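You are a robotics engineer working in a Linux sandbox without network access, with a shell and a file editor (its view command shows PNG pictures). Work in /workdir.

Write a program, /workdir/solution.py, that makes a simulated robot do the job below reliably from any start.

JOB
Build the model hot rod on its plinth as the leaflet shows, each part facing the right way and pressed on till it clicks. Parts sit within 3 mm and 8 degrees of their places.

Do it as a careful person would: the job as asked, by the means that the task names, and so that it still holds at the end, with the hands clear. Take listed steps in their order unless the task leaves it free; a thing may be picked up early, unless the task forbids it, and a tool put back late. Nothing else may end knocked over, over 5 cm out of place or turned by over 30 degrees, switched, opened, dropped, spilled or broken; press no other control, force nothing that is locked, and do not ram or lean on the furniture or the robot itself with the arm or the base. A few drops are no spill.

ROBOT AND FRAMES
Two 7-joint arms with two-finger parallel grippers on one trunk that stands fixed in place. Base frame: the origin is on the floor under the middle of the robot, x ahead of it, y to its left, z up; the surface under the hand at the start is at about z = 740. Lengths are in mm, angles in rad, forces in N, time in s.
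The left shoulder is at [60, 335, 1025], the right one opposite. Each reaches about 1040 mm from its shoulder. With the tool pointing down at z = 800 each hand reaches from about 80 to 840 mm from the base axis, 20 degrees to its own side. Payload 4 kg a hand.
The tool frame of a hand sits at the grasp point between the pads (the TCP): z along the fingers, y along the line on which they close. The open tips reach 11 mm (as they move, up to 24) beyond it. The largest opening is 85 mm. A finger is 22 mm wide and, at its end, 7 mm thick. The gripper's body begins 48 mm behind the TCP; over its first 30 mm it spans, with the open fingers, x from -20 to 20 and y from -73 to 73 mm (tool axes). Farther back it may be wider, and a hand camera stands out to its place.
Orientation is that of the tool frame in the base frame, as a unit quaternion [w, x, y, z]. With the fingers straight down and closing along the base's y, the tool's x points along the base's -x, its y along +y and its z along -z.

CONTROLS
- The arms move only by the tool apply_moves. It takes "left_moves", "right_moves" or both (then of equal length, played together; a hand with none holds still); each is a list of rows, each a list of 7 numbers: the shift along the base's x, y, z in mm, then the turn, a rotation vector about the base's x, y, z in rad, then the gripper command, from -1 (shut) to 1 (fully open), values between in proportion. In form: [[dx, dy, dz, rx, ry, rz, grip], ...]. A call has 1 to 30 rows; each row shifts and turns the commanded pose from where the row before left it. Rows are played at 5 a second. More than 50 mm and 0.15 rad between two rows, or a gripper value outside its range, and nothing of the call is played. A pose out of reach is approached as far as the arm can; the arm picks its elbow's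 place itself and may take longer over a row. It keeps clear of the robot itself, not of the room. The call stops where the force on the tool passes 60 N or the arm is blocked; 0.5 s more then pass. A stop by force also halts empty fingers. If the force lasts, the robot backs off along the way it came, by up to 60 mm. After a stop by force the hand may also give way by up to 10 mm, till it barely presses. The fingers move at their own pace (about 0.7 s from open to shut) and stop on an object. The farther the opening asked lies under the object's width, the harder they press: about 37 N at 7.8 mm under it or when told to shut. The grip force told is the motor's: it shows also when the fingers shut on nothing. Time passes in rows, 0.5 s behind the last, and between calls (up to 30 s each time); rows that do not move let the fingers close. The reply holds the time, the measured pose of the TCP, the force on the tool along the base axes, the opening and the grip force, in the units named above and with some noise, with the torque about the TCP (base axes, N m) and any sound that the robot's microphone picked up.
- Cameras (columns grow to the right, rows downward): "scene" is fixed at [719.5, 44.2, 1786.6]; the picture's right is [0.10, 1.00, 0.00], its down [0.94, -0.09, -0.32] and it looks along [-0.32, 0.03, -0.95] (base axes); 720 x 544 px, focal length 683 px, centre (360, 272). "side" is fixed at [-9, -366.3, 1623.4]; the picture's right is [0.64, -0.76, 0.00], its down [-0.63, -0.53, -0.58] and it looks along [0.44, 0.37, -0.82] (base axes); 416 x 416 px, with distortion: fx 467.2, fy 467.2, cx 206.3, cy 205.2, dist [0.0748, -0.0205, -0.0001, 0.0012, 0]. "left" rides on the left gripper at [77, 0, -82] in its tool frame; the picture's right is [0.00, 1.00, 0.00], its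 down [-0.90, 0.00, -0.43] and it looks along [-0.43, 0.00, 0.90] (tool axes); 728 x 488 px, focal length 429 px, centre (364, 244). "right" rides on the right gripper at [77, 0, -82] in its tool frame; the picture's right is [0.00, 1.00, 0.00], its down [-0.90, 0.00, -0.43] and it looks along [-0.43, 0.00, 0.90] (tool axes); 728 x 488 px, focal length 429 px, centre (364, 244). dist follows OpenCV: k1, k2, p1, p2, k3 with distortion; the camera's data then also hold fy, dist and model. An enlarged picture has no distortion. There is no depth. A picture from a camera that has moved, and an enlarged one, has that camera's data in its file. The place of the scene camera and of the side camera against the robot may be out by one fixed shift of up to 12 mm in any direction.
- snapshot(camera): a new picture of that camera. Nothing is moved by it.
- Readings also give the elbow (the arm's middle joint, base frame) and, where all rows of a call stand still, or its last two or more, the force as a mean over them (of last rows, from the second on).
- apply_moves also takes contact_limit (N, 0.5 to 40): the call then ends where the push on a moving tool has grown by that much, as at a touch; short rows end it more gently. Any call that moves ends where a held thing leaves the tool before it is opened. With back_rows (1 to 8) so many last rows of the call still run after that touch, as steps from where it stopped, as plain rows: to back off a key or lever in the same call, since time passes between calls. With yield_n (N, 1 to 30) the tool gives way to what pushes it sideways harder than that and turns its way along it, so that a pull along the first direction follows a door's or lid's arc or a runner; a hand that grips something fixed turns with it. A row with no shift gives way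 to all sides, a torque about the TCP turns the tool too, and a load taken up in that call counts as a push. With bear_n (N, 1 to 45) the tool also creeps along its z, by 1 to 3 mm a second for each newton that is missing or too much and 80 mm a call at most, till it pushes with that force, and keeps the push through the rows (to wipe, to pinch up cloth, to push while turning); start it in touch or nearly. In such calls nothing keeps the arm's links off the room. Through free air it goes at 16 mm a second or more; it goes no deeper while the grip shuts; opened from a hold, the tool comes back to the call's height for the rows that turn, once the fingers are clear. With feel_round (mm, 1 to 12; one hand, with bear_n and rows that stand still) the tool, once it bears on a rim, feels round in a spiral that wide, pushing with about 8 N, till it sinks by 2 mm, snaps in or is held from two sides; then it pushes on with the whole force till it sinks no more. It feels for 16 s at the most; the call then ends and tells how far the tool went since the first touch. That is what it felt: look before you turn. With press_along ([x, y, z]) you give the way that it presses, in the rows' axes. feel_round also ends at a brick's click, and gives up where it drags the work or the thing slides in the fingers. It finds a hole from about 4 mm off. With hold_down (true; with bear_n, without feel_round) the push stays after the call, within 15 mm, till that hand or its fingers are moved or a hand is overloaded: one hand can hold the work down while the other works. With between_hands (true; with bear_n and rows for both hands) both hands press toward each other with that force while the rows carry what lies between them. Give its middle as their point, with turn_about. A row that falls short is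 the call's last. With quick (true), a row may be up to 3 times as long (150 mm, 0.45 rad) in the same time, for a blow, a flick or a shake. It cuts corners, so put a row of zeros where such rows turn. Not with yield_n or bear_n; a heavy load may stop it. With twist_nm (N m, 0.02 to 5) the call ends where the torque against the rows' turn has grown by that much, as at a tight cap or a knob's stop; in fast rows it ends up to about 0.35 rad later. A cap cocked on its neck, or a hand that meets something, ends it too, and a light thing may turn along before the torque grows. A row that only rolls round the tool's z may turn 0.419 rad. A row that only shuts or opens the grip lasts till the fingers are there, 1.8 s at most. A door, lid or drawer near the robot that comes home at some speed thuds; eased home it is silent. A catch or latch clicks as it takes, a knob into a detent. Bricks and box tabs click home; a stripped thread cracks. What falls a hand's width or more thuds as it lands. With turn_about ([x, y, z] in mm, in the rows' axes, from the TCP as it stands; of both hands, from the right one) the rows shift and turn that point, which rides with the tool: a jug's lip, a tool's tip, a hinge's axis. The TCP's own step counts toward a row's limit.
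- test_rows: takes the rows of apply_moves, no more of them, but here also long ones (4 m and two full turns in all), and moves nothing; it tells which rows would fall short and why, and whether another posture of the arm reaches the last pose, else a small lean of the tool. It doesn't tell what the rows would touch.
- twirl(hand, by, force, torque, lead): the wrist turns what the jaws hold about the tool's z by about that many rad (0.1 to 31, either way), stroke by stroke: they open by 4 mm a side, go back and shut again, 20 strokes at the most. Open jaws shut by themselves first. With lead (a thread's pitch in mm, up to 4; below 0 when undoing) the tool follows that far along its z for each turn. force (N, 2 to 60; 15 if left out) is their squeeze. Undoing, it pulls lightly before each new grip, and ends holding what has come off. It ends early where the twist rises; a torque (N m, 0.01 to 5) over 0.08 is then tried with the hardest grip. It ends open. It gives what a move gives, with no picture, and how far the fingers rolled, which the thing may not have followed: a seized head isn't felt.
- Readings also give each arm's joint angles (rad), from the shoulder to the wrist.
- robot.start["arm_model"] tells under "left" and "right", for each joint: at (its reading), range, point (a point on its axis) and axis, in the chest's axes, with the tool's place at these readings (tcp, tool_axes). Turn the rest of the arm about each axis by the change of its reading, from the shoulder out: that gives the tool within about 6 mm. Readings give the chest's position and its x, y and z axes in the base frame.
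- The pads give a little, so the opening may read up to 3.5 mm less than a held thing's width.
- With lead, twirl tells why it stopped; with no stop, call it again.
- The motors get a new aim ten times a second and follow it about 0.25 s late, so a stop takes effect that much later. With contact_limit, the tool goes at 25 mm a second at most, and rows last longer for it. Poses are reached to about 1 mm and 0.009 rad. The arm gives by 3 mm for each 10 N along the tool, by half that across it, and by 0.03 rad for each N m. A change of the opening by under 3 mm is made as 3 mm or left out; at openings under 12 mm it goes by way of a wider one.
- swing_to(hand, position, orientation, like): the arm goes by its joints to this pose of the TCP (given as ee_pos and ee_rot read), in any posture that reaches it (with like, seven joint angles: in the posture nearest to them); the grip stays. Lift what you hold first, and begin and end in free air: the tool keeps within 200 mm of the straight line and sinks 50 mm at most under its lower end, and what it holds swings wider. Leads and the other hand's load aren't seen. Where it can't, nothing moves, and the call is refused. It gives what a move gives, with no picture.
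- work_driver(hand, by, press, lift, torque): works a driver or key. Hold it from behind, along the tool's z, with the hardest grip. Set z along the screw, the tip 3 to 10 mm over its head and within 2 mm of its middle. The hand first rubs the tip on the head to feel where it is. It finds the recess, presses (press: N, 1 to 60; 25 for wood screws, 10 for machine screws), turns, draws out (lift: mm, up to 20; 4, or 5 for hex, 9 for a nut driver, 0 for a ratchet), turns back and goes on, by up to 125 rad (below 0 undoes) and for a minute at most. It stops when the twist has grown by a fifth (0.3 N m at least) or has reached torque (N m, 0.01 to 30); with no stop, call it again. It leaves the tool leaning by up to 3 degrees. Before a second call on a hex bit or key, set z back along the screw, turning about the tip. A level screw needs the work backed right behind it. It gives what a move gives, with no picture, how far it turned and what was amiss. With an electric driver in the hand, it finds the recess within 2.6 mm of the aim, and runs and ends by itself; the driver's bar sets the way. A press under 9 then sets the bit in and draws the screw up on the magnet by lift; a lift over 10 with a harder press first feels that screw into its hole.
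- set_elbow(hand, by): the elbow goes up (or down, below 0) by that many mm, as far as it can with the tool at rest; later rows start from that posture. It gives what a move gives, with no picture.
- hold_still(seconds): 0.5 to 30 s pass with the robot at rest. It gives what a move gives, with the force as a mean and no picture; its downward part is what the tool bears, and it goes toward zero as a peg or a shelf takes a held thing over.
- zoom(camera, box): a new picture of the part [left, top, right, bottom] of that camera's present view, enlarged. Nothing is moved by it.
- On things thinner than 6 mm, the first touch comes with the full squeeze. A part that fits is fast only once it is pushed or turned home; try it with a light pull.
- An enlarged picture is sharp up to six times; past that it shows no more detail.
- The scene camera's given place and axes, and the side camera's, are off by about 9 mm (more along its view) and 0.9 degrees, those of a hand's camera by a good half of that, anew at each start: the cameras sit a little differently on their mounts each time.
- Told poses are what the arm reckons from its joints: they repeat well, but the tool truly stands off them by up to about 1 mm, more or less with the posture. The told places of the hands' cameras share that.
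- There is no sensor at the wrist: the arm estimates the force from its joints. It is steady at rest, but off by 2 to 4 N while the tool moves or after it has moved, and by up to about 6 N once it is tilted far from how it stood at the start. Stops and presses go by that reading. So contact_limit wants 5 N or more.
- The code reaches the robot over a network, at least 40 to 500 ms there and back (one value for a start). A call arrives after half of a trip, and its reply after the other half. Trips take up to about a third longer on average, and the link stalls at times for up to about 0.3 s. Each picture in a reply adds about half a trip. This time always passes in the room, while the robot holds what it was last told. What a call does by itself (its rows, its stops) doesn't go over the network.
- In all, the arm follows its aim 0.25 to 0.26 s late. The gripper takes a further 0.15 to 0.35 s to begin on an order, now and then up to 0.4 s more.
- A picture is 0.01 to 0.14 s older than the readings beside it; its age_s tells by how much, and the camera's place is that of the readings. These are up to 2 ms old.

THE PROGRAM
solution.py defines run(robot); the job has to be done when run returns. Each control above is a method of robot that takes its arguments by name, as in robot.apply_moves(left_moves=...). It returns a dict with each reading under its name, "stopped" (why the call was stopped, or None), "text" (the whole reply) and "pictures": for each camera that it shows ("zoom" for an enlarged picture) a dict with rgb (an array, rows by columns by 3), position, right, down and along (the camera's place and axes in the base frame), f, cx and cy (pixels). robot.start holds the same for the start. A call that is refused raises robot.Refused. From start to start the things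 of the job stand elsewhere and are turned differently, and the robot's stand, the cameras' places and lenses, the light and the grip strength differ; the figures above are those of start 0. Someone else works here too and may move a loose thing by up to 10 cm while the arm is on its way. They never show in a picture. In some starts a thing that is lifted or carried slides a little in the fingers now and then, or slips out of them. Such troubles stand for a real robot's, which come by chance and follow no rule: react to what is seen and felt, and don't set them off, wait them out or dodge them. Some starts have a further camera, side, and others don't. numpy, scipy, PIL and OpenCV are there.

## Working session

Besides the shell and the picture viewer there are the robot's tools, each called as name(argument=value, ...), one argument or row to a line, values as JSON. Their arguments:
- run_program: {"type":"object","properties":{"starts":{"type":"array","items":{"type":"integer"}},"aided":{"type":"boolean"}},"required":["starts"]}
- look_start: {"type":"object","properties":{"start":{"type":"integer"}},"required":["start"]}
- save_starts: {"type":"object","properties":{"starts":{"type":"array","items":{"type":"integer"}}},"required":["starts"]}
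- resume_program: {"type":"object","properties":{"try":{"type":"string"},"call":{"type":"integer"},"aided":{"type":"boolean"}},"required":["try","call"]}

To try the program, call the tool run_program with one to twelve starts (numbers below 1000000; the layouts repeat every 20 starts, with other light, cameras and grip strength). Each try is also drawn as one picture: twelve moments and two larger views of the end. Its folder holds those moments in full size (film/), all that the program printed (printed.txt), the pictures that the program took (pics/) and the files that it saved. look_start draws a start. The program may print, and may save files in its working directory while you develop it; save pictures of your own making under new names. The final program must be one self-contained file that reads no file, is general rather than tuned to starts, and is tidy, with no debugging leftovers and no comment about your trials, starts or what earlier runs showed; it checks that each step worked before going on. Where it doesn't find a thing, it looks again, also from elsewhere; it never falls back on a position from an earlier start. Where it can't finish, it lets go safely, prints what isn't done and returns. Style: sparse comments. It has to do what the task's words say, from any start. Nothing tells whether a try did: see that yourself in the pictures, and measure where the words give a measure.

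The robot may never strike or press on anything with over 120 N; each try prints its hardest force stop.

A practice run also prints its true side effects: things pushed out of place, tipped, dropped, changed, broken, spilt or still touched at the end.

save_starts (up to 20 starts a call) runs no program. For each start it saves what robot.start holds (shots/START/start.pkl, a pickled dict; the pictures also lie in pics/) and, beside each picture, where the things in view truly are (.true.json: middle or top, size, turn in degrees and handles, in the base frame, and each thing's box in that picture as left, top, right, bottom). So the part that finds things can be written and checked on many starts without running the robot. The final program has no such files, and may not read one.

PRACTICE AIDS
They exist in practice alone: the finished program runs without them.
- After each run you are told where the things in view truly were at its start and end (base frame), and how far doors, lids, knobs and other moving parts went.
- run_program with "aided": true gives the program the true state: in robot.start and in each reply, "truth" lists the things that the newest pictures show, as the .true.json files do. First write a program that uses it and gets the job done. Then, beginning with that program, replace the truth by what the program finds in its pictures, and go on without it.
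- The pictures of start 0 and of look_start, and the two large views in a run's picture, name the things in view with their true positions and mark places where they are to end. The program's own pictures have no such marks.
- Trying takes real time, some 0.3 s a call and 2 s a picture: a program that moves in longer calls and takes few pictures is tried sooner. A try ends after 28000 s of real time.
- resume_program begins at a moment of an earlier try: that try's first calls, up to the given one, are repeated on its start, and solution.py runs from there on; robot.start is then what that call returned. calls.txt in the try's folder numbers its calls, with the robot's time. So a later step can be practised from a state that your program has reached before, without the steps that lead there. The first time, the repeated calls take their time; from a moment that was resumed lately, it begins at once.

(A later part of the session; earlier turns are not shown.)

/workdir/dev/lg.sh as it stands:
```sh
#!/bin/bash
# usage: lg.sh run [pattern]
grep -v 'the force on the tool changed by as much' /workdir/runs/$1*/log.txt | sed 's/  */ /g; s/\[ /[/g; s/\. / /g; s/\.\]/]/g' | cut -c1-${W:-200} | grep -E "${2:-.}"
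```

View /workdir/runs/023_start2/film.png

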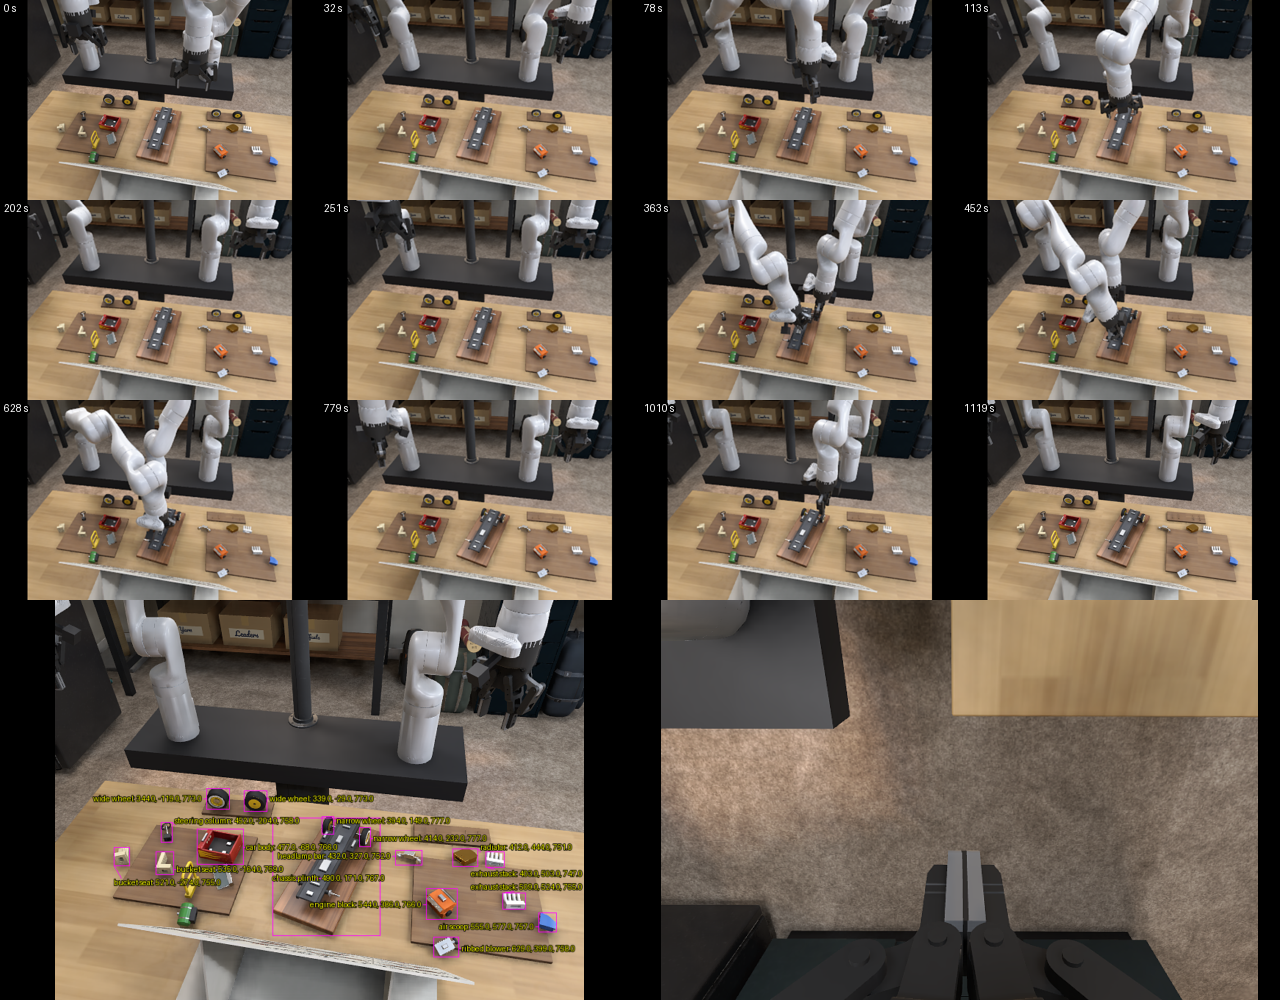

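```bash
cd /workdir; for s in 1 3 4; do echo == $s; W=130 dev/lg.sh 023_start$s | grep -A1 ' off ' | grep -v '^--' | grep fed | awk '{printf "%s:%s ", $1,$6}'; echo; W=130 dev/lg.sh 023_start$s 'MOUNTED|FELT' | awk '{printf "%s:%s-%s ", $1,$5,$6}'; echo; done; W=150 dev/lg.sh 023_start4 | sed -n '/^1080 /,/^1180 /p'; cat src/h_grasps.py | sed -n '/^class Kind/,$p'
```

```text
== 1
162:1.77 232:1.59 299:3.10 364:1.24 439:1.09 512:0.61 555:3.67 602:3.64 650:3.56 
172:MOUNTED-narrow 242:MOUNTED-narrow 300:FELT-wide 316:MOUNTED-wide 378:MOUNTED-wide 450:MOUNTED-engine 523:MOUNTED-exhaust 556:FELT-exhaust 570:MOUNTED-exhaust 603:FELT-blower 618:MOUNTED-blower 651:FELT-air 
== 3
149:1.10 200:1.63 250:1.33 301:18.43 317:16.52 334:16.69 438:1.55 506:0.09 552:4.20 
159:MOUNTED-narrow 210:MOUNTED-narrow 259:MOUNTED-wide 302:FELT-wide 318:FELT-wide 335:FELT-wide 350:MOUNTED-wide 449:MOUNTED-engine 519:MOUNTED-exhaust 553:FELT-exhaust 
== 4
165:1.14 221:1.16 275:17.82 379:1.35 423:6.88 439:6.16 511:0.30 553:0.68 656:0.86 700:4.08 958:3.32 1048:0.68 1139:3.07 1155:3.77 1233:3.39 1333:4.27 1424:0.55 1468:0.96 1548:2.24 1618:4.12 1670:3.36 
177:MOUNTED-narrow 233:MOUNTED-narrow 276:FELT-wide 292:MOUNTED-wide 389:MOUNTED-wide 424:FELT-engine 440:FELT-engine 455:MOUNTED-engine 524:MOUNTED-exhaust 564:MOUNTED-exhaust 668:MOUNTED-blower 701:FELT-air 716:MOUNTED-air 959:FELT-headlamp 1080:MOUNTED-headlamp 1140:FELT-radiator 1156:FELT-radiator 1234:FELT-radiator 1334:FELT-radiator 1436:MOUNTED-radiator 1481:MOUNTED-body 1558:MOUNTED-steering 1619:FELT-seat 1633:MOUNTED-seat 1671:FELT-seat 
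1080 t1988 r1111 v170 MOUNTED headlamp bar True 0.69 [-0.8 -0.3 0.2][-0 1 0]
1080 t1988 r1111 v170 == checkpoint m10
1080 t1988 r1114 v170 plan radiator left 17.20 up [1 0.01 0.01] tilt 22.02 w 34.00 room 7.68 [-0 -0 1]
1088 t2001 r1122 v172 examine radiator 0.54 (3.25 0.01) (154 141 141 59 51 39 27)
1088 t2001 r1122 v172 plan radiator left 17.88 up [1 -0 0] tilt 22.44 w 34.00 room 5.34 [-0 -0 1]
1093 t2012 r1127 v172 grip 33.80 34.00 32.50 [0.5 0.6 -1.7]
1100 t2026 r1137 v173 hold (0.33 0.70) 0.70 [1.01 0.01 1 ] [-0.18 0.11 0.24]
1103 t2034 r1142 v173 fed 1.99 [0.05 -0.21 1.99] [0.6 2 2.7]
1106 t2040 r1145 v173 plan radiator left 5.11 up [0 0 1] tilt 0.00 w 34.00 room 12.00 None
1114 t2056 r1154 v175 examine radiator 0.80 (1.13 0.01) (200 200 182 58 55 55 51 50 49 41 -27)
1114 t2056 r1154 v175 plan radiator left 4.71 up [-0 0 1] tilt 0.16 w 34.00 room 12.00 None
1119 t2067 r1159 v175 grip 33.80 34.00 32.40 [0.9 1.1 -0.6]
1125 t2080 r1167 v176 hold (0.73 0.72) 0.73 [0.23 0.04 0.19] [0.07 0.09 0.02]
1126 t2080 r1168 v177 car 0.45 [-0.21 -0.45 0.3 ] [-0.05 0.05 -0.24]
1130 t2087 r1173 v178 hold (0.57 0.56) 0.57 [0.03 -0.03 0.03] [-0.02 -0.16 -0.01]
1131 t2087 r1174 v179 car 0.51 [0.02 0.43 -0.28] [0.04 -0.04 0.08]
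1134 t2091 r1176 v179 off [0.65 -0.22 0.27] [0.7 2.9 0.8] tilt 0.11
1139 t2099 r1183 v179 fed 3.07 [0.1 -0.6 3.1] [0.2 3.1 10.6]
1140 t2099 r1195 v179 ! apply_moves stopped in row 3 (left hand): it sank and bears again, or is held from two sides; the commanded pose is now the me
1140 t2110 r1195 v179 FELT radiator [-0.95 1.49 -0.23] [0.4 0.9 -0.5]
1142 t2111 r1197 v180 hold (0.33 0.31) 0.42 [8.1 -0 2.9] [-0.1 44.8 0 ]
1143 t2111 r1199 v181 car 0.51 [2.09 -0.03 -0.18] [-0.02 -0.03 0.05]
1143 t2111 r1199 v181 on peg? [22.7 1 3.2] 43.94
1147 t2118 r1204 v182 hold (0.30 0.49) 0.49 [0.59 -0.01 1.67] [0.05 -0.07 -0.13]
1148 t2118 r1205 v183 car 0.49 [0.22 -0.05 -0.12] [0.02 -0.01 -0.06]
1151 t2122 r1207 v183 off [-0.48 -0.66 -0.13] [1.7 0.3 -0.6] tilt 44.75
1155 t2128 r1211 v183 fed 3.77 [-0.6 -0.3 3.8] [-3.5 2.7 11.4]
1156 t2128 r1218 v183 ! apply_moves stopped in row 3 (left hand): it sank and bears again, or is held from two sides; the commanded pose is now the me
1156 t2135 r1218 v183 FELT radiator [-3.2 3 4 ] [-0.7 0.2 -0.4]
1158 t2136 r1220 v184 hold (0.23 0.47) 0.47 [1.51 0.01 0.71] [-0.01 -0.89 0.03]
1159 t2136 r1222 v185 car 0.53 [2.77 1.92 -0.39] [-0.01 -0.05 -0.33]
1159 t2136 r1222 v185 on peg? [0.13 0.42 2.87] 1.50
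1168 t2150 r1233 v185 press [4.5 9.1 13.7 17.7 21.6 23.5 27.4 29.3 32.5] [-4.8 8.6 31.9] 33.80
1171 t2153 r1237 v186 hold (0.15 0.45) 0.45 [-5.5 -0 -1.5] [0.03 -1.37 -0.1 ]
1172 t2153 r1239 v187 car 0.54 [0.25 0.17 0.12] [-0 0.01 0 ]
1172 t2153 r1239 v187 on peg? [-2.6 0.5 4.5] 3.04
1176 t2158 r1243 v188 hold (0.29 0.39) 0.51 [5.4 0.2 -6.8] [-0.1 21.5 0.2]
1177 t2158 r1245 v189 car 0.50 [-0.09 -0.18 0.31] [0.02 0.07 -0.02]
1177 t2158 r1245 v189 TROUBLE the fingers have no room to put the radiator on
1186 t2178 r1257 v190 hold (0.19 0.27) 0.65 [-10.6 0 0.2] [0.3 -58.2 -0.1]
1190 t2185 r1264 v191 hold (0.47 0.67) 0.67 [0.04 -0.31 0.99] [-0.14 0.2 -0.3 ]
1193 t2194 r1269 v191 fed 2.48 [0.22 -0.67 2.48] [-0.6 1.4 5.1]
1196 t2198 r1271 v191 plan radiator left 4.81 up [0 0 1] tilt 0.00 w 34.00 room 12.00 None
1203 t2206 r1276 v193 examine radiator 0.84 (0.81 0.01) (210 190 190 69 66 54 50 49 49 47)
1203 t2206 r1276 v193 plan radiator left 4.79 up [-0 0 1] tilt 0.11 w 34.00 room 12.00 None
1208 t2216 r1280 v193 grip 33.80 34.00 33.20 [0.3 1.3 -0.4]
1219 t2235 r1292 v194 hold (0.54 0.69) 0.69 [-0.68 -0.06 -0.32] [-0.11 0.23 0.38]
1220 t2235 r1293 v195 car 0.45 [-0.21 -0.04 0.74] [-0.07 0.04 0.03]
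1224 t2242 r1298 v196 hold (0.53 0.53) 0.53 [-0.06 0.14 0.22] [0.05 -0.75 0.25]
1225 t2242 r1299 v197 car 0.51 [-0.09 0.13 -0.27] [0.06 -0.03 -0.01]
1228 t2246 r1301 v197 off [0.11 0.13 -0.21] [0 2.5 -2.1] tilt 0.60
1233 t2254 r1305 v197 fed 3.39 [-0.1 -1 3.4] [-1.6 1 9.8]
1234 t2254 r1315 v197 ! apply_moves stopped in row 3 (left hand): it sank and bears again, or is held from two sides; the commanded pose is now the me
1234 t2265 r1315 v197 FELT radiator [4.5 2.4 0.2] [1.6 -0.2 0.8]
1236 t2267 r1318 v198 hold (0.39 0.40) 0.58 [-7.8 -0.2 -11.5] [0 -42.5 -0.9]
1237 t2267 r1319 v199 car 0.52 [4.5 -3.6 -0.4] [-0.01 -0.01 1.19]
1237 t2267 r1319 v199 on peg? [-24.8 1 17.5] 41.77
1241 t2273 r1324 v200 hold (0.27 0.33) 0.55 [6.1 0.3 13.1] [-0.2 40 0.2]
1242 t2273 r1326 v201 car 0.27 [0.23 1.41 -1.39] [0.04 0.02 -0.2 ]
1242 t2273 r1326 v201 TROUBLE the car is not to be made out
1249 t2286 r1334 v202 hold (0.54 0.71) 0.71 [1.07 0.02 -0.43] [-0.4 3.8 0.2]
1252 t2292 r1338 v203 hold (0.22 0.66) 0.66 [1.6 -0.17 2.46] [-0.3 -0.98 -0.1 ]
1255 t2297 r1342 v204 hold (0.53 0.60) 0.60 [-0.8 -0.28 0.22] [-0.14 0.16 -0.16]
1258 t2305 r1346 v204 fed 2.84 [0.06 0.45 2.84] [-0.2 1.6 3.2]
1261 t2310 r1348 v204 plan radiator left 4.63 up [0 0 1] tilt 0.00 w 34.00 room 12.00 None
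1268 t2318 r1353 v206 examine radiator 0.78 (0.15 0.01) (195 177 177 61 54 33 31 27)
1268 t2318 r1353 v206 plan radiator left 4.64 up [-0 0 1] tilt 0.12 w 34.00 room 12.00 None
1273 t2328 r1357 v206 grip 33.80 34.00 32.60 [-1 0.7 -0.3]
1279 t2340 r1365 v207 hold (0.32 0.67) 0.67 [0.56 -0.1 1.76] [0.32 -0.36 0.07]
1280 t2340 r1366 v208 car 0.20 [-0.01 2.5 -0.54] [0.05 0.04 -0.37]
1320 t2400 r1411 v212 hold (0.60 0.62) 0.62 [-0.82 -0.1 0.91] [-0 0.45 0 ]
1321 t2400 r1411 v213 car 0.44 [-0.65 -0.74 -0.26] [-0.05 0.12 -0.23]
1325 t2407 r1416 v214 hold (0.45 0.53) 0.53 [-0.73 -0.21 -0.34] [-0.11 -1.49 -0.09]
1326 t2407 r1417 v215 car 0.51 [0.16 0.51 -0.5 ] [0.04 -0.05 -0 ]
1329 t2411 r1419 v215 off [-0.17 -0.77 0.57] [0.5 -0.9 -2.4] tilt 1.19
1333 t2417 r1422 v215 fed 4.27 [0 -0.1 4.3] [-0.8 3 10.2]
1334 t2417 r1424 v215 ! apply_moves stopped in row 3 (left hand): it sank and bears again, or is held from two sides; the commanded pose is now the me
1334 t2420 r1424 v215 FELT radiator [-0.47 -1.57 -0.63] [0.4 2.9 0.2]
1336 t2421 r1426 v216 hold (0.34 0.35) 0.52 [-12.3 0 -9 ] [0.1 -42 -0.1]
1337 t2421 r1428 v217 car 0.51 [0.04 -0.11 -0.08] [-0.01 -0.03 -0.03]
1337 t2421 r1428 v217 on peg? [-29.5 0.1 14.4] 43.02
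1341 t2427 r1433 v218 hold (0.24 0.43) 0.58 [11.6 -0.1 10 ] [-0.1 42.4 0.1]
1342 t2427 r1434 v219 car 0.27 [0.52 1.7 -1.81] [0 0.1 0.06]
1342 t2427 r1434 v219 TROUBLE the car is not to be made out
1349 t2442 r1442 v220 hold (0.24 0.66) 0.66 [0.98 0.39 1.32] [-0.26 0.67 0.5 ]
1352 t2450 r1447 v220 fed 1.74 [0.31 0.16 1.74] [0.3 0 2.8]
1355 t2455 r1449 v220 plan radiator left 4.30 up [0 0 1] tilt 0.00 w 34.00 room 12.00 None
1362 t2463 r1453 v222 examine radiator 0.89 (0.90 0.01) (222 202 76 74 70 69 62 57 50 48 46 35)
1362 t2463 r1453 v222 plan radiator left 4.28 up [-0.01 -0 1 ] tilt 0.32 w 34.00 room 12.00 None
1367 t2473 r1457 v222 grip 33.80 34.00 32.40 [1.8 1.6 -1.6]
1373 t2482 r1462 v223 hold (0.67 0.70) 0.70 [0.13 -0.17 0.6 ] [0.22 0.46 0.15]
1374 t2482 r1463 v224 car 0.21 [4.5 1.1 -0.9] [0.05 0.03 0.84]
1412 t2541 r1506 v228 hold (0.37 0.66) 0.66 [0.27 0.03 1.65] [0.17 0.03 0.31]
1413 t2541 r1507 v229 car 0.44 [-1.47 -0.28 0.77] [-0.12 0.15 -0.26]
1417 t2548 r1511 v230 hold (0.52 0.51) 0.52 [-0.14 0.02 -0.13] [-0.02 0.3 0.07]
1418 t2548 r1512 v231 car 0.50 [0.05 0.21 -0.27] [0.03 -0.05 -0.03]
1421 t2552 r1514 v231 off [-0.23 -0.76 -0.25] [0.7 0.2 -1.4] tilt 0.48
1424 t2557 r1517 v231 fed 0.55 [-0.43 -0.46 0.55] [1.5 0.5 0.3]
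1429 t2562 r1523 v231 ! apply_moves None snap
1429 t2564 r1523 v231 press [5.3 9.2 13.2 17 21.3] [-2.4 5.8 19.9] 33.80
1436 t2572 r1528 v232 MOUNTED radiator True 0.67 [-0.1 -0 -0 ][0 0 0]
1436 t2572 r1528 v232 == checkpoint m11
1438 t2580 r1534 v232 plan body right 5.37 up [0.01 0 1 ] tilt 0.44 w 57.20 room 12.00 None
1445 t2596 r1542 v234 examine body 0.87 (1.92 0.02) (984 984 984 984 884 867 605 510 423 394 272)
1445 t2596 r1542 v234 plan body right 4.89 up [-0.01 0 1 ] tilt 0.64 w 57.20 room 12.00 None
1450 t2607 r1546 v234 grip 58.00 57.20 32.80 [-0.1 0.8 1.3]
1456 t2616 r1553 v235 hold (0.60 0.60) 0.60 [0.55 -0.04 0.4 ] [0.4 0.19 0.18]
1457 t2616 r1554 v236 car 0.46 [-1.55 -0.12 -0.92] [0 0.04 0.26]
1461 t2624 r1558 v237 hold (0.61 0.59) 0.61 [0.22 0.07 -0.08] [-0.02 0.08 0.01]
1462 t2624 r1559 v238 car 0.55 [0.48 -0.5 1.36] [-0.05 -0.09 -0.16]
1465 t2628 r1560 v238 off [0.36 0.34 -0.44] [-0.7 -0.4 2.1] tilt 0.16
1468 t2633 r1564 v238 fed 0.96 [-0.05 0.24 0.96] [-0.1 0.2 2.4]
1474 t2640 r1571 v238 ! apply_moves None snap
1474 t2641 r1571 v238 press [5.2 7.1 10.7 14.1 17.5 19.3] [-3.3 -5.6 21.4] 58.00
1481 t2650 r1576 v239 MOUNTED body True 0.87 [-0.6 -0 -0.1][-1 1 0]
1481 t2650 r1576 v239 == checkpoint m12
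1481 t2650 r1578 v239 plan steering column right 20.03 up [0.99 0 0.17] tilt 12.96 w 22.72 room 8.39 [-0 0 1]
1490 t2667 r1585 v241 examine steering column 0.83 (2.38 0.01) (201 199 198 187 105 105 95 92 87 77)
1490 t2667 r1585 v241 plan steering column right 20.04 up [0.99 -0.01 0.17] tilt 12.69 w 22.72 room 9.36 [-0 0 1]
1495 t2677 r1588 v241 grip 22.70 22.72 32.40 [-0.3 0.8 2.9]
1504 t2694 r1598 v242 hold (0.34 0.54) 0.54 [0.78 0.77 1.37] [0.13 0.84 0.53]
1507 t2702 r1602 v242 fed 1.51 [-0.26 -0.01 1.51] [2.4 1.3 4.7]
1510 t2708 r1605 v242 plan steering column right 7.77 up [0 0 1] tilt 7.50 w 22.72 room 12.00 None
1520 t2727 r1612 v244 examine steering column 0.88 (1.67 0.05) (133 128 127 127 100 95 93 91 89 88 83 83 51)
1520 t2727 r1612 v244 plan steering column right 7.27 up [0.01 0 1 ] tilt 7.93 w 22.72 room 12.00 None
1525 t2736 r1616 v244 grip 22.70 22.72 32.90 [-0.7 -0.6 3.1]
1535 t2754 r1624 v245 hold (0.62 0.62) 0.62 [-0.18 0.04 -0.12] [0.05 0.13 0.02]
1536 t2754 r1625 v246 car 0.49 [0.27 -0.7 -0.65] [0.21 0.07 0.2 ]
1540 t2760 r1628 v247 hold (0.63 0.61) 0.63 [0.12 0.06 0.09] [0.13 -0.09 0.02]
1541 t2760 r1629 v248 car 0.53 [-0.19 0.08 0.01] [-0.05 -0.1 -0.02]
1544 t2764 r1630 v248 off [-1.09 -0.77 -0.06] [0.4 0.4 1.4] tilt 8.06
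1548 t2771 r1635 v248 fed 2.24 [-0.7 -0.09 2.24] [-1.4 0.9 10.4]
1551 t2774 r1638 v248 ! apply_moves None snap
1551 t2775 r1638 v248 press [12.4 14.8 16.8] [-2.8 1.5 18.2] 22.70
1558 t2784 r1642 v249 MOUNTED steering column True 0.63 [0.3 -0.3 -0 ][-0 -0 0]
1558 t2784 r1642 v249 == checkpoint m13
1558 t2784 r1646 v249 plan seat right 19.75 up [0 1 0] tilt 7.47 w 8.50 room 6.88 [0 0.26 0.97]
1566 t2801 r1654 v251 examine seat 0.85 (0.80 0.00) (276 276 262 261 261 148 129 127)
1566 t2801 r1654 v251 plan seat right 19.53 up [-0 1 0] tilt 7.47 w 8.50 room 7.54 [0 0.26 0.97]
1571 t2812 r1659 v251 grip 7.90 8.50 32.90 [0.2 0.4 1.3]
1577 t2821 r1665 v252 hold (0.54 0.60) 0.60 [0.92 0.34 0.41] [0.22 0.04 0.26]
1579 t2829 r1668 v252 fed 1.75 [0.2 -0.21 1.75] [1.7 1.9 5.7]
1582 t2834 r1671 v252 plan seat right 5.78 up [0 0 1] tilt 0.00 w 8.50 room 12.00 None
1593 t2852 r1678 v254 examine seat 0.75 (7.58 0.03) (225 225 208 166 119 117 108 86 85 67 2)
1593 t2852 r1679 v254 plan seat right 5.36 up [-0 0 1] tilt 0.03 w 8.50 room 12.00 None
1598 t2862 r1682 v254 grip 7.90 8.50 33.00 [-0.5 -0.3 1 ]
1605 t2876 r1690 v255 hold (0.59 0.52) 0.59 [-0.33 -0.11 -0.17] [0.12 -0.67 -0.2 ]
1606 t2876 r1691 v256 car 0.53 [-0.05 0.83 0.59] [-0.11 0.29 -0.09]
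1610 t2883 r1696 v257 hold (0.69 0.72) 0.72 [0.57 0.03 -0.99] [0.16 -0.42 0.39]
1611 t2883 r1697 v258 car 0.54 [-0.17 -0.24 0.01] [0 -0.06 -0.03]
1614 t2887 r1699 v258 off [-0.41 0.85 0.62] [0 0.1 1.1] tilt 1.10
1618 t2893 r1704 v258 fed 4.12 [-0.3 1.3 4.1] [-0.7 -2.3 10.2]
1619 t2910 r1721 v258 FELT seat [-0.4 -0.35 1.12] [-2.7 0.3 9.5]
1621 t2912 r1722 v259 hold (0.64 0.72) 0.72 [0.3 -0.21 -1.26] [1.06 0.2 0.06]
1622 t2912 r1724 v260 car 0.55 [0.13 0.02 0.38] [0.02 0.01 0.02]
1622 t2912 r1724 v260 on peg? [-0.04 -0.08 1.78] 0.33
1626 t2917 r1728 v260 ! apply_moves None snap
1626 t2918 r1728 v260 press [10.5 13.7 16.7 18.8] [-5.7 -3.2 19.9] 7.90
1633 t2927 r1734 v261 MOUNTED seat True 0.90 [-0.6 -0.1 0 ][-0 1 -1]
1633 t2927 r1734 v261 == checkpoint m14
1633 t2927 r1735 v261 plan seat right 14.44 up [0 1 0] tilt 67.44 w 8.50 room 12.00 None
1643 t2950 r1745 v263 examine seat 0.85 (2.40 0.00) (277 277 252 251 245 128 126 114 103)
1643 t2950 r1746 v263 plan seat right 13.72 up [0 1 -0] tilt 67.55 w 8.50 room 12.00 None
1648 t2961 r1750 v263 grip 7.90 8.50 33.00 [0.5 1.5 -0.7]
1656 t2974 r1759 v264 hold (0.44 0.55) 0.55 [-2.14 -0.2 -1.29] [0.19 -0.06 -0.29]
1657 t2974 r1760 v265 car 0.51 [0.44 -0.08 -0.54] [-0.02 -0.12 -0.04]
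1661 t2981 r1764 v266 hold (0.47 0.48) 0.48 [2.25 0.24 -0.01] [0.63 -0.58 0.48]
1662 t2981 r1765 v267 car 0.51 [0.02 -0.11 -0.05] [0.1 0.03 0.02]
1665 t2985 r1767 v267 off [0.09 0.6 0.37] [0.3 -0.1 2 ] tilt 22.04
1670 t2993 r1772 v267 fed 3.36 [-0.2 1.2 3.4] [-1.9 -2.4 13.3]
1671 t2993 r1776 v267 ! apply_moves stopped in row 3 (right hand): it sank and bears again, or is held from two sides; the commanded pose is now the m
1671 t2998 r1776 v267 FELT seat [-2.51 -0.52 -1.13] [2.4 1 2.2]
class Kind:
    """A kind of part: it is best pressed on over its crown, and twins are the turns that leave it as it is."""

    def __init__(self, name, side, model, pinch_axes, crown, twins=(0,), depth=5.0):
        self.name, self.side, self.pinch_axes, self.crown, self.depth = name, side, pinch_axes, crown, depth
        self.shape = Shape(*model)
        self.twins = [pose(R=turn(a * Z)) for a in twins]
        self.round = len(twins) > 2

    @cached_property
    def faces(self):
        return resting_faces(self.shape)

    @cached_property
    def templates(self):
        return Templates(self.shape)

    @cached_property
    def grasps(self):
        return Grasps(self)

    @cached_property
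    def turns(self):
        ups = [turn(a * Y) @ Z for a in np.linspace(0, np.pi, 17)] if self.round else sphere_points(250)
        return upright_on(ups, 36)

    def same(self, A, B, distance=3.0, angle=0.3):
        return any(np.less(gap(A @ twin, B, self.shape.centre), (distance, angle)).all() for twin in self.twins)


SPINS, HALF_TURNS = np.arange(24) * np.pi / 12, (0, np.pi)
NARROW = Kind('narrow wheel', 'left', wheel_model(20.0, 12.0), [Y], (0, 0, 12), SPINS, 8.7)
WIDE = Kind('wide wheel', 'right', wheel_model(24.9, 22.0), [Y], (0, 0, 22), SPINS, 18.5)
ENGINE = Kind('engine block', 'left', engine_model(), [X, Y], (0, 0, 35))
BLOWER = Kind('blower', 'left', blower_model(), [X, Y, Z], (0, 0, 20))
SCOOP = Kind('air scoop', 'left', scoop_model(), [X, Y, Z], (2, 0, 18))
RADIATOR = Kind('radiator', 'left', radiator_model(), [X, Y], (0, 0, 44))
LAMPS = Kind('headlamp bar', 'left', lamps_model(), [X, Y, Z], (0, 0, 12))
EXHAUST = Kind('exhaust', 'left', exhaust_model(), [X, Y], (0, -5, 31))
BODY = Kind('body', 'right', body_model(), [X, Y], (0, 0, 9))
SEAT = Kind('seat', 'right', seat_model(), [X, Y, Z], (-5, 0, 11))
COLUMN = Kind('steering column', 'right', column_model(), [X, Y], (-3, 0, 42))
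WINDSCREEN = Kind('windscreen', 'right', windscreen_model(), [X, Y], (0, 0, 33), HALF_TURNS)
ROLL_BAR = Kind('roll bar', 'right', roll_bar_model(), [X, Y], (0, 0, 64), HALF_TURNS)
TANK = Kind('tank', 'right', tank_model(), [X, Y], (0, 0, 35), HALF_TURNS)
EASIEST_FIRST = [BODY, ENGINE, SCOOP, RADIATOR, TANK, ROLL_BAR, WIDE, NARROW, EXHAUST, SEAT, BLOWER, WINDSCREEN,
                 LAMPS, COLUMN]

ENGINE_TOP, BLOWER_TOP, FLOOR, DASH = DECK + 30, DECK + 44.7, DECK + 8.5, DECK + 30.4
LEAFLET = [(kind, pose((x, side * y, z), frame(side * Y, side * X)))
           for kind, (x, y, z) in ((NARROW, FRONT_AXLE), (WIDE, REAR_AXLE)) for side in (1, -1)] + [
    (ENGINE, pose((-48, 0, DECK))),
    (EXHAUST, pose((-48, -31, DECK))), (EXHAUST, pose((-48, 31, DECK)) @ HALF_ROLL),
    (BLOWER, pose((-48, 0, ENGINE_TOP))), (SCOOP, pose((-48, 0, BLOWER_TOP))),
    (LAMPS, pose((-104, 0, DECK))), (RADIATOR, pose((-87, 0, DECK))),
    (BODY, pose((26, 0, DECK))),
    (COLUMN, pose((9, -12.5, FLOOR))), (SEAT, pose((40, -12.5, FLOOR))), (SEAT, pose((40, 12.5, FLOOR))),
    (WINDSCREEN, pose((-6, 0, DASH))),
    (TANK, pose((97, 0, DECK))), (ROLL_BAR, pose((73, 0, DECK)))]
```

```bash
cd /workdir; cat src/c_vision.py
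```

```text
# ---------------------------------------------------------------- pictures

def sample(image, uv):
    """The image at pixel positions of shape (rows, columns, 2); zero outside it."""
    return cv2.remap(image, np.ascontiguousarray(uv, np.float32), None, cv2.INTER_LINEAR)


def saturate(contrast):
    return contrast / (contrast + 0.035)


def contrast_along(field, normal):
    nx, ny = normal[:, :1], normal[:, 1:]
    return np.sqrt(np.maximum(field[..., 0] * (nx * nx - ny * ny) + field[..., 1] * 2 * nx * ny, 0))


class View:
    """A picture, the pose of its camera, and the solids that stand in the way in it."""

    def __init__(self, picture, correction=np.eye(4)):
        U, _, Vt = np.linalg.svd(np.array([picture[k] for k in ('right', 'down', 'along')], float).T)
        self.told = pose(picture['position'], U @ Vt)
        self.T = self.told @ correction
        self.rgb, self.f = np.ascontiguousarray(picture['rgb']), picture['f']
        self.middle = np.array([picture['cx'], picture['cy']]) - 0.5
        self.size = np.array(self.rgb.shape[1::-1])
        self.blockers = []
        self.levels = {}

    @property
    def eye(self):
        return self.T[:3, 3]

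    @cached_property
    def softened(self):
        return cv2.GaussianBlur(self.rgb, (0, 0), self.f / 430)

    @cached_property
    def wood(self):
        """The colour that the table has round each 16th pixel."""
        pixels = np.float32(self.softened[::16, ::16])
        warmth, green, _ = np.moveaxis(tints(pixels, self.hand.wood), -1, 0)
        weight = np.float32((abs(warmth) < 0.075) & (abs(green) < 0.04) & (self.free[::16, ::16] > 0))[..., None]
        spread = 25 * self.f / 16 / np.linalg.norm(self.on_level(self.size / 2, TABLE) - self.eye).clip(100, 600)
        sums = cv2.GaussianBlur(np.dstack([pixels * weight, weight]), (0, 0), spread)
        usual = self.hand.wood * np.median(pixels) / self.hand.wood.mean()
        return np.float32((sums[..., :3] + 0.02 * usual) / (sums[..., 3:] + 0.02))

    def colours(self, uv):
        return tints(sample(self.softened, uv), sample(self.wood, np.clip(uv, 0, self.size - 17) / 16))

    def project(self, points):
        q = (points - self.eye) @ self.T[:3, :3]
        depth = np.maximum(q[..., 2], 1.0)
        return q[..., :2] * (self.f / depth)[..., None] + self.middle, depth

    def rays(self, uv):
        xy = (np.asarray(uv, float) - self.middle) / self.f
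        return unit(np.concatenate([xy, np.ones_like(xy[..., :1])], -1) @ self.T[:3, :3].T)

    def on_level(self, uv, z):
        rays = self.rays(uv)
        return self.eye + rays * ((z - self.eye[2]) / np.minimum(rays[..., 2:], -1e-3))

    def shows(self, points, border=3):
        uv, _ = self.project(points)
        seen = ((uv > border) & (uv < self.size - 1 - border)).all(1)
        for solid, T in self.blockers:
            k, back = np.flatnonzero(seen), inverse(T)
            if len(k):
                seen[k] = ~solid.hides(apply(back, points[k]), apply(back, self.eye))
        return seen

    def behind(self, blockers):
        """The same view with more solids in the way."""
        view = copy(self)
        view.blockers = self.blockers + list(blockers)
        view.__dict__.pop('free', None)
        return view

    @cached_property
    def free(self):
        """255 where no blocker is in the way."""
        free = np.full(self.rgb.shape[:2], 255, np.uint8)
        for solid, T in self.blockers:
            for piece in solid.pieces:
                uv, depth = self.project(apply(T, piece))
                if depth.min() > 15:
                    cv2.fillConvexPoly(free, cv2.convexHull(uv.astype(np.int32)), 0)
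        return cv2.erode(free, np.ones((15, 15)))

    def edge_field(self, level):
        """Squared relative contrast at double its direction's angle, at 1 / 2**level of the size."""
        if level not in self.levels:
            image = self.rgb.astype(np.float32)
            for _ in range(level):
                image = cv2.pyrDown(image)
            image = cv2.GaussianBlur(image, (0, 0), 0.5 if level else 0.8)
            gx, gy = (cv2.Scharr(image, -1, *d, scale=1 / 32) for d in ((1, 0), (0, 1)))
            light = cv2.GaussianBlur(image.mean(2), (0, 0), 2.0) + 0.15 * image.mean() + 4
            field = np.dstack([(gx * gx - gy * gy).sum(2), 2 * (gx * gy).sum(2)])
            self.levels[level] = field / (light * light)[..., None]
        return self.levels[level]

    def edge_lines(self, points, tangents):
        """Pixel, image normal, and the world direction (in px per mm) that moves the edge along it."""
        uv, depth = self.project(points)
        along = unit(self.project(points + 0.1 * tangents)[0] - uv)
        normal = np.stack([-along[..., 1], along[..., 0]], -1)
        lean = -(normal * (uv - self.middle)).sum(-1) / self.f
        way = np.concatenate([normal, lean[..., None]], -1) @ self.T[:3, :3].T
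        return uv, normal, way * (self.f / depth)[..., None]


def stitched(tiles):
    """Two rows of two pictures as one, with their exposures evened out."""
    def ratio(a, b):
        return np.median((a.mean((1, 2)) + 1) / (b.mean((1, 2)) + 1))

    (a, b), (c, d) = tiles
    b = b * ratio(a[:, -2:], b[:, :2])
    c = c * ratio(a[-2:].swapaxes(0, 1), c[:2].swapaxes(0, 1))
    d = d * np.sqrt(ratio(c[:, -2:], d[:, :2]) * ratio(b[-2:].swapaxes(0, 1), d[:2].swapaxes(0, 1)))
    return np.vstack([np.hstack([a, b]), np.hstack([c, d])]).clip(0, 255).astype(np.uint8)


def visible_edges(view, shape, T):
    k = shape.seen_edges(apply(inverse(T), view.eye))
    return k[view.shows(apply(T, shape.edge_points[k]))]


def slide_onto(view, shape, T, reach):
    """The shift of the shape across the line of sight, within reach, that suits the picture best."""
    k = visible_edges(view, shape, T)
    if len(k) < 10:
        return np.zeros(3)
    uv, normal, way = view.edge_lines(apply(T, shape.edge_points[k]), shape.tangents[k] @ T[:3, :3].T)
    scale = np.linalg.norm(way, axis=1).mean()
    level = int(np.clip(np.log2(reach * scale / 10), 0, 3))
    steps = np.arange(-np.ceil(reach * scale / 2 ** level), np.ceil(reach * scale / 2 ** level) + 1)
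    shifts = np.stack(np.meshgrid(steps, steps), -1).reshape(-1, 2)
    field = sample(view.edge_field(level), uv[:, None] / 2 ** level + shifts)
    scores = shape.lengths[k] @ saturate(contrast_along(field, normal))
    return view.T[:3, :2] @ shifts[scores.argmax()] * 2 ** level / scale


class Matches:
    """The strongest image edges that lie within reach (mm) of each visible edge point of a shape."""

    def __init__(self, views, shape, T, reach, every=1):
        self.pivot = apply(T, shape.centre)
        found = [self.search(view, shape, T, reach, every) for view in views]
        self.index, self.ways, self.offsets, self.strengths, self.pixels = map(np.concatenate, zip(*found))
        self.lengths = shape.lengths[self.index] * every
        arms = apply(T, shape.edge_points[self.index]) - self.pivot
        self.jacobian = np.hstack([self.ways, np.cross(arms, self.ways)]).astype(np.float32)

    @staticmethod
    def search(view, shape, T, reach, every):
        k = visible_edges(view, shape, T)[::every]
        if not len(k):
            return k, np.zeros((0, 3)), np.zeros((0, 3)), np.zeros((0, 3)), np.zeros(0)
        uv, normal, way = view.edge_lines(apply(T, shape.edge_points[k]), shape.tangents[k] @ T[:3, :3].T)
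        scale = np.linalg.norm(way, axis=1, keepdims=True)
        span = max(1.5 * reach * scale.mean(), 3)
        level = int(np.clip(np.log2(span / 7), 0, 3))
        steps = np.arange(-np.ceil(span / 2 ** level) - 1, np.ceil(span / 2 ** level) + 2)
        field = sample(view.edge_field(level), uv[:, None] / 2 ** level + steps[:, None] * normal[:, None])
        contrast = contrast_along(field, normal)
        before, here, after = contrast[:, :-2], contrast[:, 1:-1], contrast[:, 2:]
        at = steps[1:-1] + np.clip(0.5 * (after - before) / np.maximum(2 * here - before - after, 1e-6), -1, 1)
        strength = np.where((here >= before) & (here > after), saturate(here), 0)
        best = np.arange(len(k))[:, None], np.argsort(-strength, axis=1)[:, :3]
        return k, way / scale, np.float32(at[best] * 2 ** level / scale), strength[best], 2 ** level / scale[:, 0]

    def nearest(self, steps, width):
        """For each step of the pose and each point: the offset of the edge it suits best, and how well."""
        width = np.float32(np.hypot(width, 0.55 * self.pixels))[:, None]
        misses = self.offsets - (np.float32(steps) @ self.jacobian.T)[..., None]
        suits = self.strengths * np.exp(-0.5 * np.minimum((misses / width) ** 2, 60))
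        return self.offsets[np.arange(len(self.index)), suits.argmax(-1)], suits.max(-1)

    def support(self):
        """How well each edge point is borne out by the picture, from 0 to 1."""
        return self.nearest(np.zeros(6), 0.3)[1]

    def information(self):
        return (self.jacobian.T * (self.lengths * self.support())) @ self.jacobian


def fit(views, shape, T, reaches=(3, 1.5, 0.8), stiffness=np.zeros((6, 6)), home=None, starts=24, every=1):
    """Moves the shape onto the pictures' edges, from several starts; stiffness (6x6) holds it to the pose home."""
    home = T if home is None else home
    scale = np.repeat([1, 0.6 * shape.radius], 3)
    draws = np.random.default_rng(0).normal(size=(starts, 6)) * (np.arange(starts) > 0)[:, None]
    for reach in reaches:
        m = Matches(views, shape, T, reach, every)
        away = np.r_[apply(home, shape.centre) - m.pivot, turn_vector(home[:3, :3] @ T[:3, :3].T)]
        spread = np.linalg.inv(np.diag((2.5 * scale / reach) ** 2) + stiffness / 10)
        steps = draws[:starts if reach > 1 else 1] @ np.linalg.cholesky(spread).T
        products = (m.jacobian[:, :, None] * m.jacobian[:, None]).reshape(-1, 36)
        damping = np.diag(0.5 * scale ** 2)
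        for width in reach * np.array([0.35, 0.3, 0.25, 0.2, 0.2]):
            offsets, suits = m.nearest(steps, width)
            w = np.float32(m.lengths * suits)
            H = (w @ products).reshape(-1, 6, 6) + stiffness + damping
            g = (w * offsets) @ m.jacobian + stiffness @ away + steps @ damping
            steps = np.linalg.solve(H, g[..., None])[..., 0]
        strain = np.einsum('ki,ij,kj->k', steps - away, stiffness, steps - away)
        T = nudged(T, steps[(m.nearest(steps, 0.2 * reach)[1] @ m.lengths - 0.5 * strain).argmax()], m.pivot)
    return T


def edge_support(views, shape, T):
    """Mean support of the shape's visible edges, and how many mm of them show."""
    m = Matches(views, shape, T, 0.8)
    return m.lengths @ m.support() / max(m.lengths.sum(), 1.0), m.lengths.sum()
```

```bash
cd /workdir; grep -n -A8 'def peg' src/*.py; for s in 1 3 4; do echo == $s; W=130 dev/lg.sh 023_start$s | grep -A1 ' off ' | grep -v '^--' | cut -d' ' -f1,5- | paste - - | sed 's/tilt//' ; done; cat dev/routes.py | head -40
```

```text
src/a_geometry.py:125:def peg(x, y, z, half_x, half_y):
src/a_geometry.py-126-    return np.vstack([box(half_x, half_y, (0, 4.1)), box(half_x - 0.9, half_y - 0.9, (4.1, 5))]) + [x, y, z]
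src/a_geometry.py-127-
src/a_geometry.py-128-
src/a_geometry.py-129-def panel(x, y, z):
src/a_geometry.py-130-    """The corners, in order, of a box that is flat in one of its spans."""
src/a_geometry.py-131-    corners = box(x, y, z)
src/a_geometry.py-132-    flat = np.ptp(corners, axis=0).argmin()
src/a_geometry.py-133-    return corners.reshape(2, 2, 2, 3).take(0, flat).reshape(4, 3)[[0, 1, 3, 2]]
== 1
158 off [0.34 -0.44 0.39] [-2.6 2.4 2.7]  15.01	162 fed 1.77 [0.33 -1.79 0.79] [1.3 -7.3 0.4]
227 off [-0 -0.17 -0.32] [-3 4.5 3.7]  14.95	232 fed 1.59 [-0.63 1.46 -0.22] [-7.9 16.1 4.5]
287 off [-0.14 1.07 0.22] [0.7 -2.7 0.1]  14.65	299 fed 3.10 [1.64 -2.67 0.64] [1 -13 4.5]
352 off [-0.3 0.72 0.09] [0.5 -2.1 -0.4]  7.10	364 fed 1.24 [-0.68 1.06 0.18] [-0.2 8.8 -4.9]
438 off [-0.99 0.3 -0.21] [-1.4 2.4 2.4]  0.51	439 fed 1.09 [0.02 -0.09 1.09] [-1.1 1.1 6 ]
511 off [0.21 0.64 0.01] [-2.5 0 3.7]  0.24	512 fed 0.61 [-0.19 0.24 0.61] [-1.7 -0.1 3.6]
551 off [0.8 -0.72 0.57] [-3.5 0 2.5]  0.20	555 fed 3.67 [0.6 -0.5 3.7] [-4.2 2.7 13 ]
598 off [-0.66 -0.25 0.64] [-3.4 3 1.6]  0.99	602 fed 3.64 [0.5 -0.1 3.6] [-3.8 2.5 12.3]
646 off [0.66 -0.81 0.16] [-3.2 0.5 0.4]  0.58	650 fed 3.56 [0.5 -0.6 3.6] [-5.7 3.4 12.4]
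== 3
145 off [-0.11 0.36 -0.53] [1.5 -0.9 -1.2]  0.16	149 fed 1.10 [1.08 0.41 -0.03] [12.5 -3.8 -0.5]
196 off [-0.22 -0.37 0.02] [1 1 0.9]  0.34	200 fed 1.63 [-1.61 -0.42 -0.97] [-9.1 1 -0.2]
247 off [0.35 -0.88 -0.31] [-1.2 -0.1 -0.6]  0.25	250 fed 1.33 [1.33 -0.2 0.39] [10 -0.6 -1.9]
296 off [-0.04 0.01 -0.52] [-2.3 0.1 0 ]  0.36	301 fed 18.43 [-18.4 -0.5 -1 ] [-12.1 -1.7 3.1]
313 off [0.18 -0.1 0.2 ] [-1.7 -2 0 ]  0.35	317 fed 16.52 [-16.5 -0.7 0.1] [-11.8 -2.1 5.7]
329 off [-0.02 -0.32 -0.78] [-2.3 -3.6 2.1]  0.46	334 fed 16.69 [-16.7 -0.9 0.1] [-12.4 -4.7 5.9]
432 off [0.11 0.64 1.15] [0.1 -1.6 -0.1]  0.53	438 fed 1.55 [-0.18 0.54 1.55] [-2.4 0.9 10.6]
505 off [0.5 -0.11 0.49] [-1.3 -1.4 -1.2]  0.44	506 fed 0.09 [0.2 0.09 0.09] [-1.2 0.3 3.1]
547 off [-0.63 -0.68 0.3 ] [0.7 -0.4 1.3]  0.42	552 fed 4.20 [-0.2 -0.8 4.2] [-1.3 1.1 11.1]
== 4
163 off [0.67 0.81 -0.07] [1.4 2.1 -2.9]  14.39	165 fed 1.14 [-1.13 -0.27 0.23] [-4.8 3.7 -1.5]
219 off [0.36 0.13 -0.01] [1.9 1.1 -1.2]  14.63	221 fed 1.16 [1.15 0.34 0.39] [6 1.3 -1.6]
270 off [-0.82 -0.36 -0.41] [1.1 -0.7 0.9]  14.88	275 fed 17.82 [-17.8 -0.4 1.1] [-9.8 -3.1 6.8]
376 off [-0.44 -0.44 0.11] [1 -0.5 1.7]  0.27	379 fed 1.35 [1.36 -0.26 0.32] [11.1 1.6 -2.2]
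419 off [-0.06 -0.86 0.48] [0.9 0 -0.1]  7.84	423 fed 6.88 [-0.1 -1 6.9] [-1.2 1.5 10 ]
435 off [0.11 -0.03 0.56] [-0.9 1.2 -3.3]  8.97	439 fed 6.16 [0.3 0.1 6.2] [-3.1 4.2 8.9]
510 off [-0.96 0.35 -0.2 ] [0 -0.5 -0.6]  0.66	511 fed 0.30 [0.24 0.15 0.3 ] [1.4 0.2 -1.2]
552 off [0.32 0.26 0.28] [-0.7 2.4 -1.1]  0.87	553 fed 0.68 [0.31 -0.44 0.68] [1.4 2.7 0.8]
655 off [0.3 0.21 -0.54] [0 1.2 -1.4]  0.79	656 fed 0.86 [0.29 0.81 0.86] [-0.1 -0.4 1.5]
696 off [0.42 -0.52 -0.12] [0.3 -0.3 -4 ]  0.60	700 fed 4.08 [-0.4 0.2 4.1] [-1.1 5 8 ]
953 off [0.37 0.12 -0.88] [1.1 2.2 -1.4]  3.86	958 fed 3.32 [0.6 -2.5 3.3] [-0.5 -0.6 10.3]
1047 off [-0.65 0.14 0.28] [1.2 0.8 -2.4]  0.23	1048 fed 0.68 [-0.35 0.14 0.68] [0.3 1.2 1.6]
1134 off [0.65 -0.22 0.27] [0.7 2.9 0.8]  0.11	1139 fed 3.07 [0.1 -0.6 3.1] [0.2 3.1 10.6]
1151 off [-0.48 -0.66 -0.13] [1.7 0.3 -0.6]  44.75	1155 fed 3.77 [-0.6 -0.3 3.8] [-3.5 2.7 11.4]
1228 off [0.11 0.13 -0.21] [0 2.5 -2.1]  0.60	1233 fed 3.39 [-0.1 -1 3.4] [-1.6 1 9.8]
1329 off [-0.17 -0.77 0.57] [0.5 -0.9 -2.4]  1.19	1333 fed 4.27 [0 -0.1 4.3] [-0.8 3 10.2]
1421 off [-0.23 -0.76 -0.25] [0.7 0.2 -1.4]  0.48	1424 fed 0.55 [-0.43 -0.46 0.55] [1.5 0.5 0.3]
1465 off [0.36 0.34 -0.44] [-0.7 -0.4 2.1]  0.16	1468 fed 0.96 [-0.05 0.24 0.96] [-0.1 0.2 2.4]
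1544 off [-1.09 -0.77 -0.06] [0.4 0.4 1.4]  8.06	1548 fed 2.24 [-0.7 -0.09 2.24] [-1.4 0.9 10.4]
1614 off [-0.41 0.85 0.62] [0 0.1 1.1]  1.10	1618 fed 4.12 [-0.3 1.3 4.1] [-0.7 -2.3 10.2]
1665 off [0.09 0.6 0.37] [0.3 -0.1 2 ]  22.04	1670 fed 3.36 [-0.2 1.2 3.4] [-1.9 -2.4 13.3]
import sys; sys.path.insert(0,'/workdir/dev')
from lib import *
c=state('012','s')
for n,(k,place) in enumerate(LEAFLET):
    part=next(p for p in c.parts if p.kind is k)
    if len(sys.argv)==1 or any(a in k.name for a in sys.argv[1:]):
        t=time.time(); g=k.grasps; t1=time.time(); h=c.hands[k.side]
        ho=h.other; q,cost=ho.postures(pose([300,450*ho.side,1030],DOWN)); c.reading[ho.name+'_joint angles']=q[0].tolist()
        R=Routes(c,h,part,place); print(k.name,len(g.tools),'%.1fs %.1fs'%(t1-t,time.time()-t1)); direct=R.direct
        for r,T in enumerate(g.rests):
            n=R.next[r]; o=R.onward[:,n].argmin(); tool=T@g.tools[n]
            print('  ',r,T[2,:3].round(1),'go %.1f'%R.to_go[r],'w %.1f'%g.widths[n],'c %.1f'%g.costs[n],'tilt %.0f'%np.degrees(tilt_of(tool)),
              'mount %.0f room %.1f'%(np.degrees(tilt_of(place@g.tools[n])),R.rooms.bounds[n]) if direct[n]<=R.onward[o,n] else '-> %d tilt %.0f'%(g.releases[o][0],np.degrees(tilt_of(g.releases[o][1]@g.tools[n]))))
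    c.add_to_car(part,place)
```

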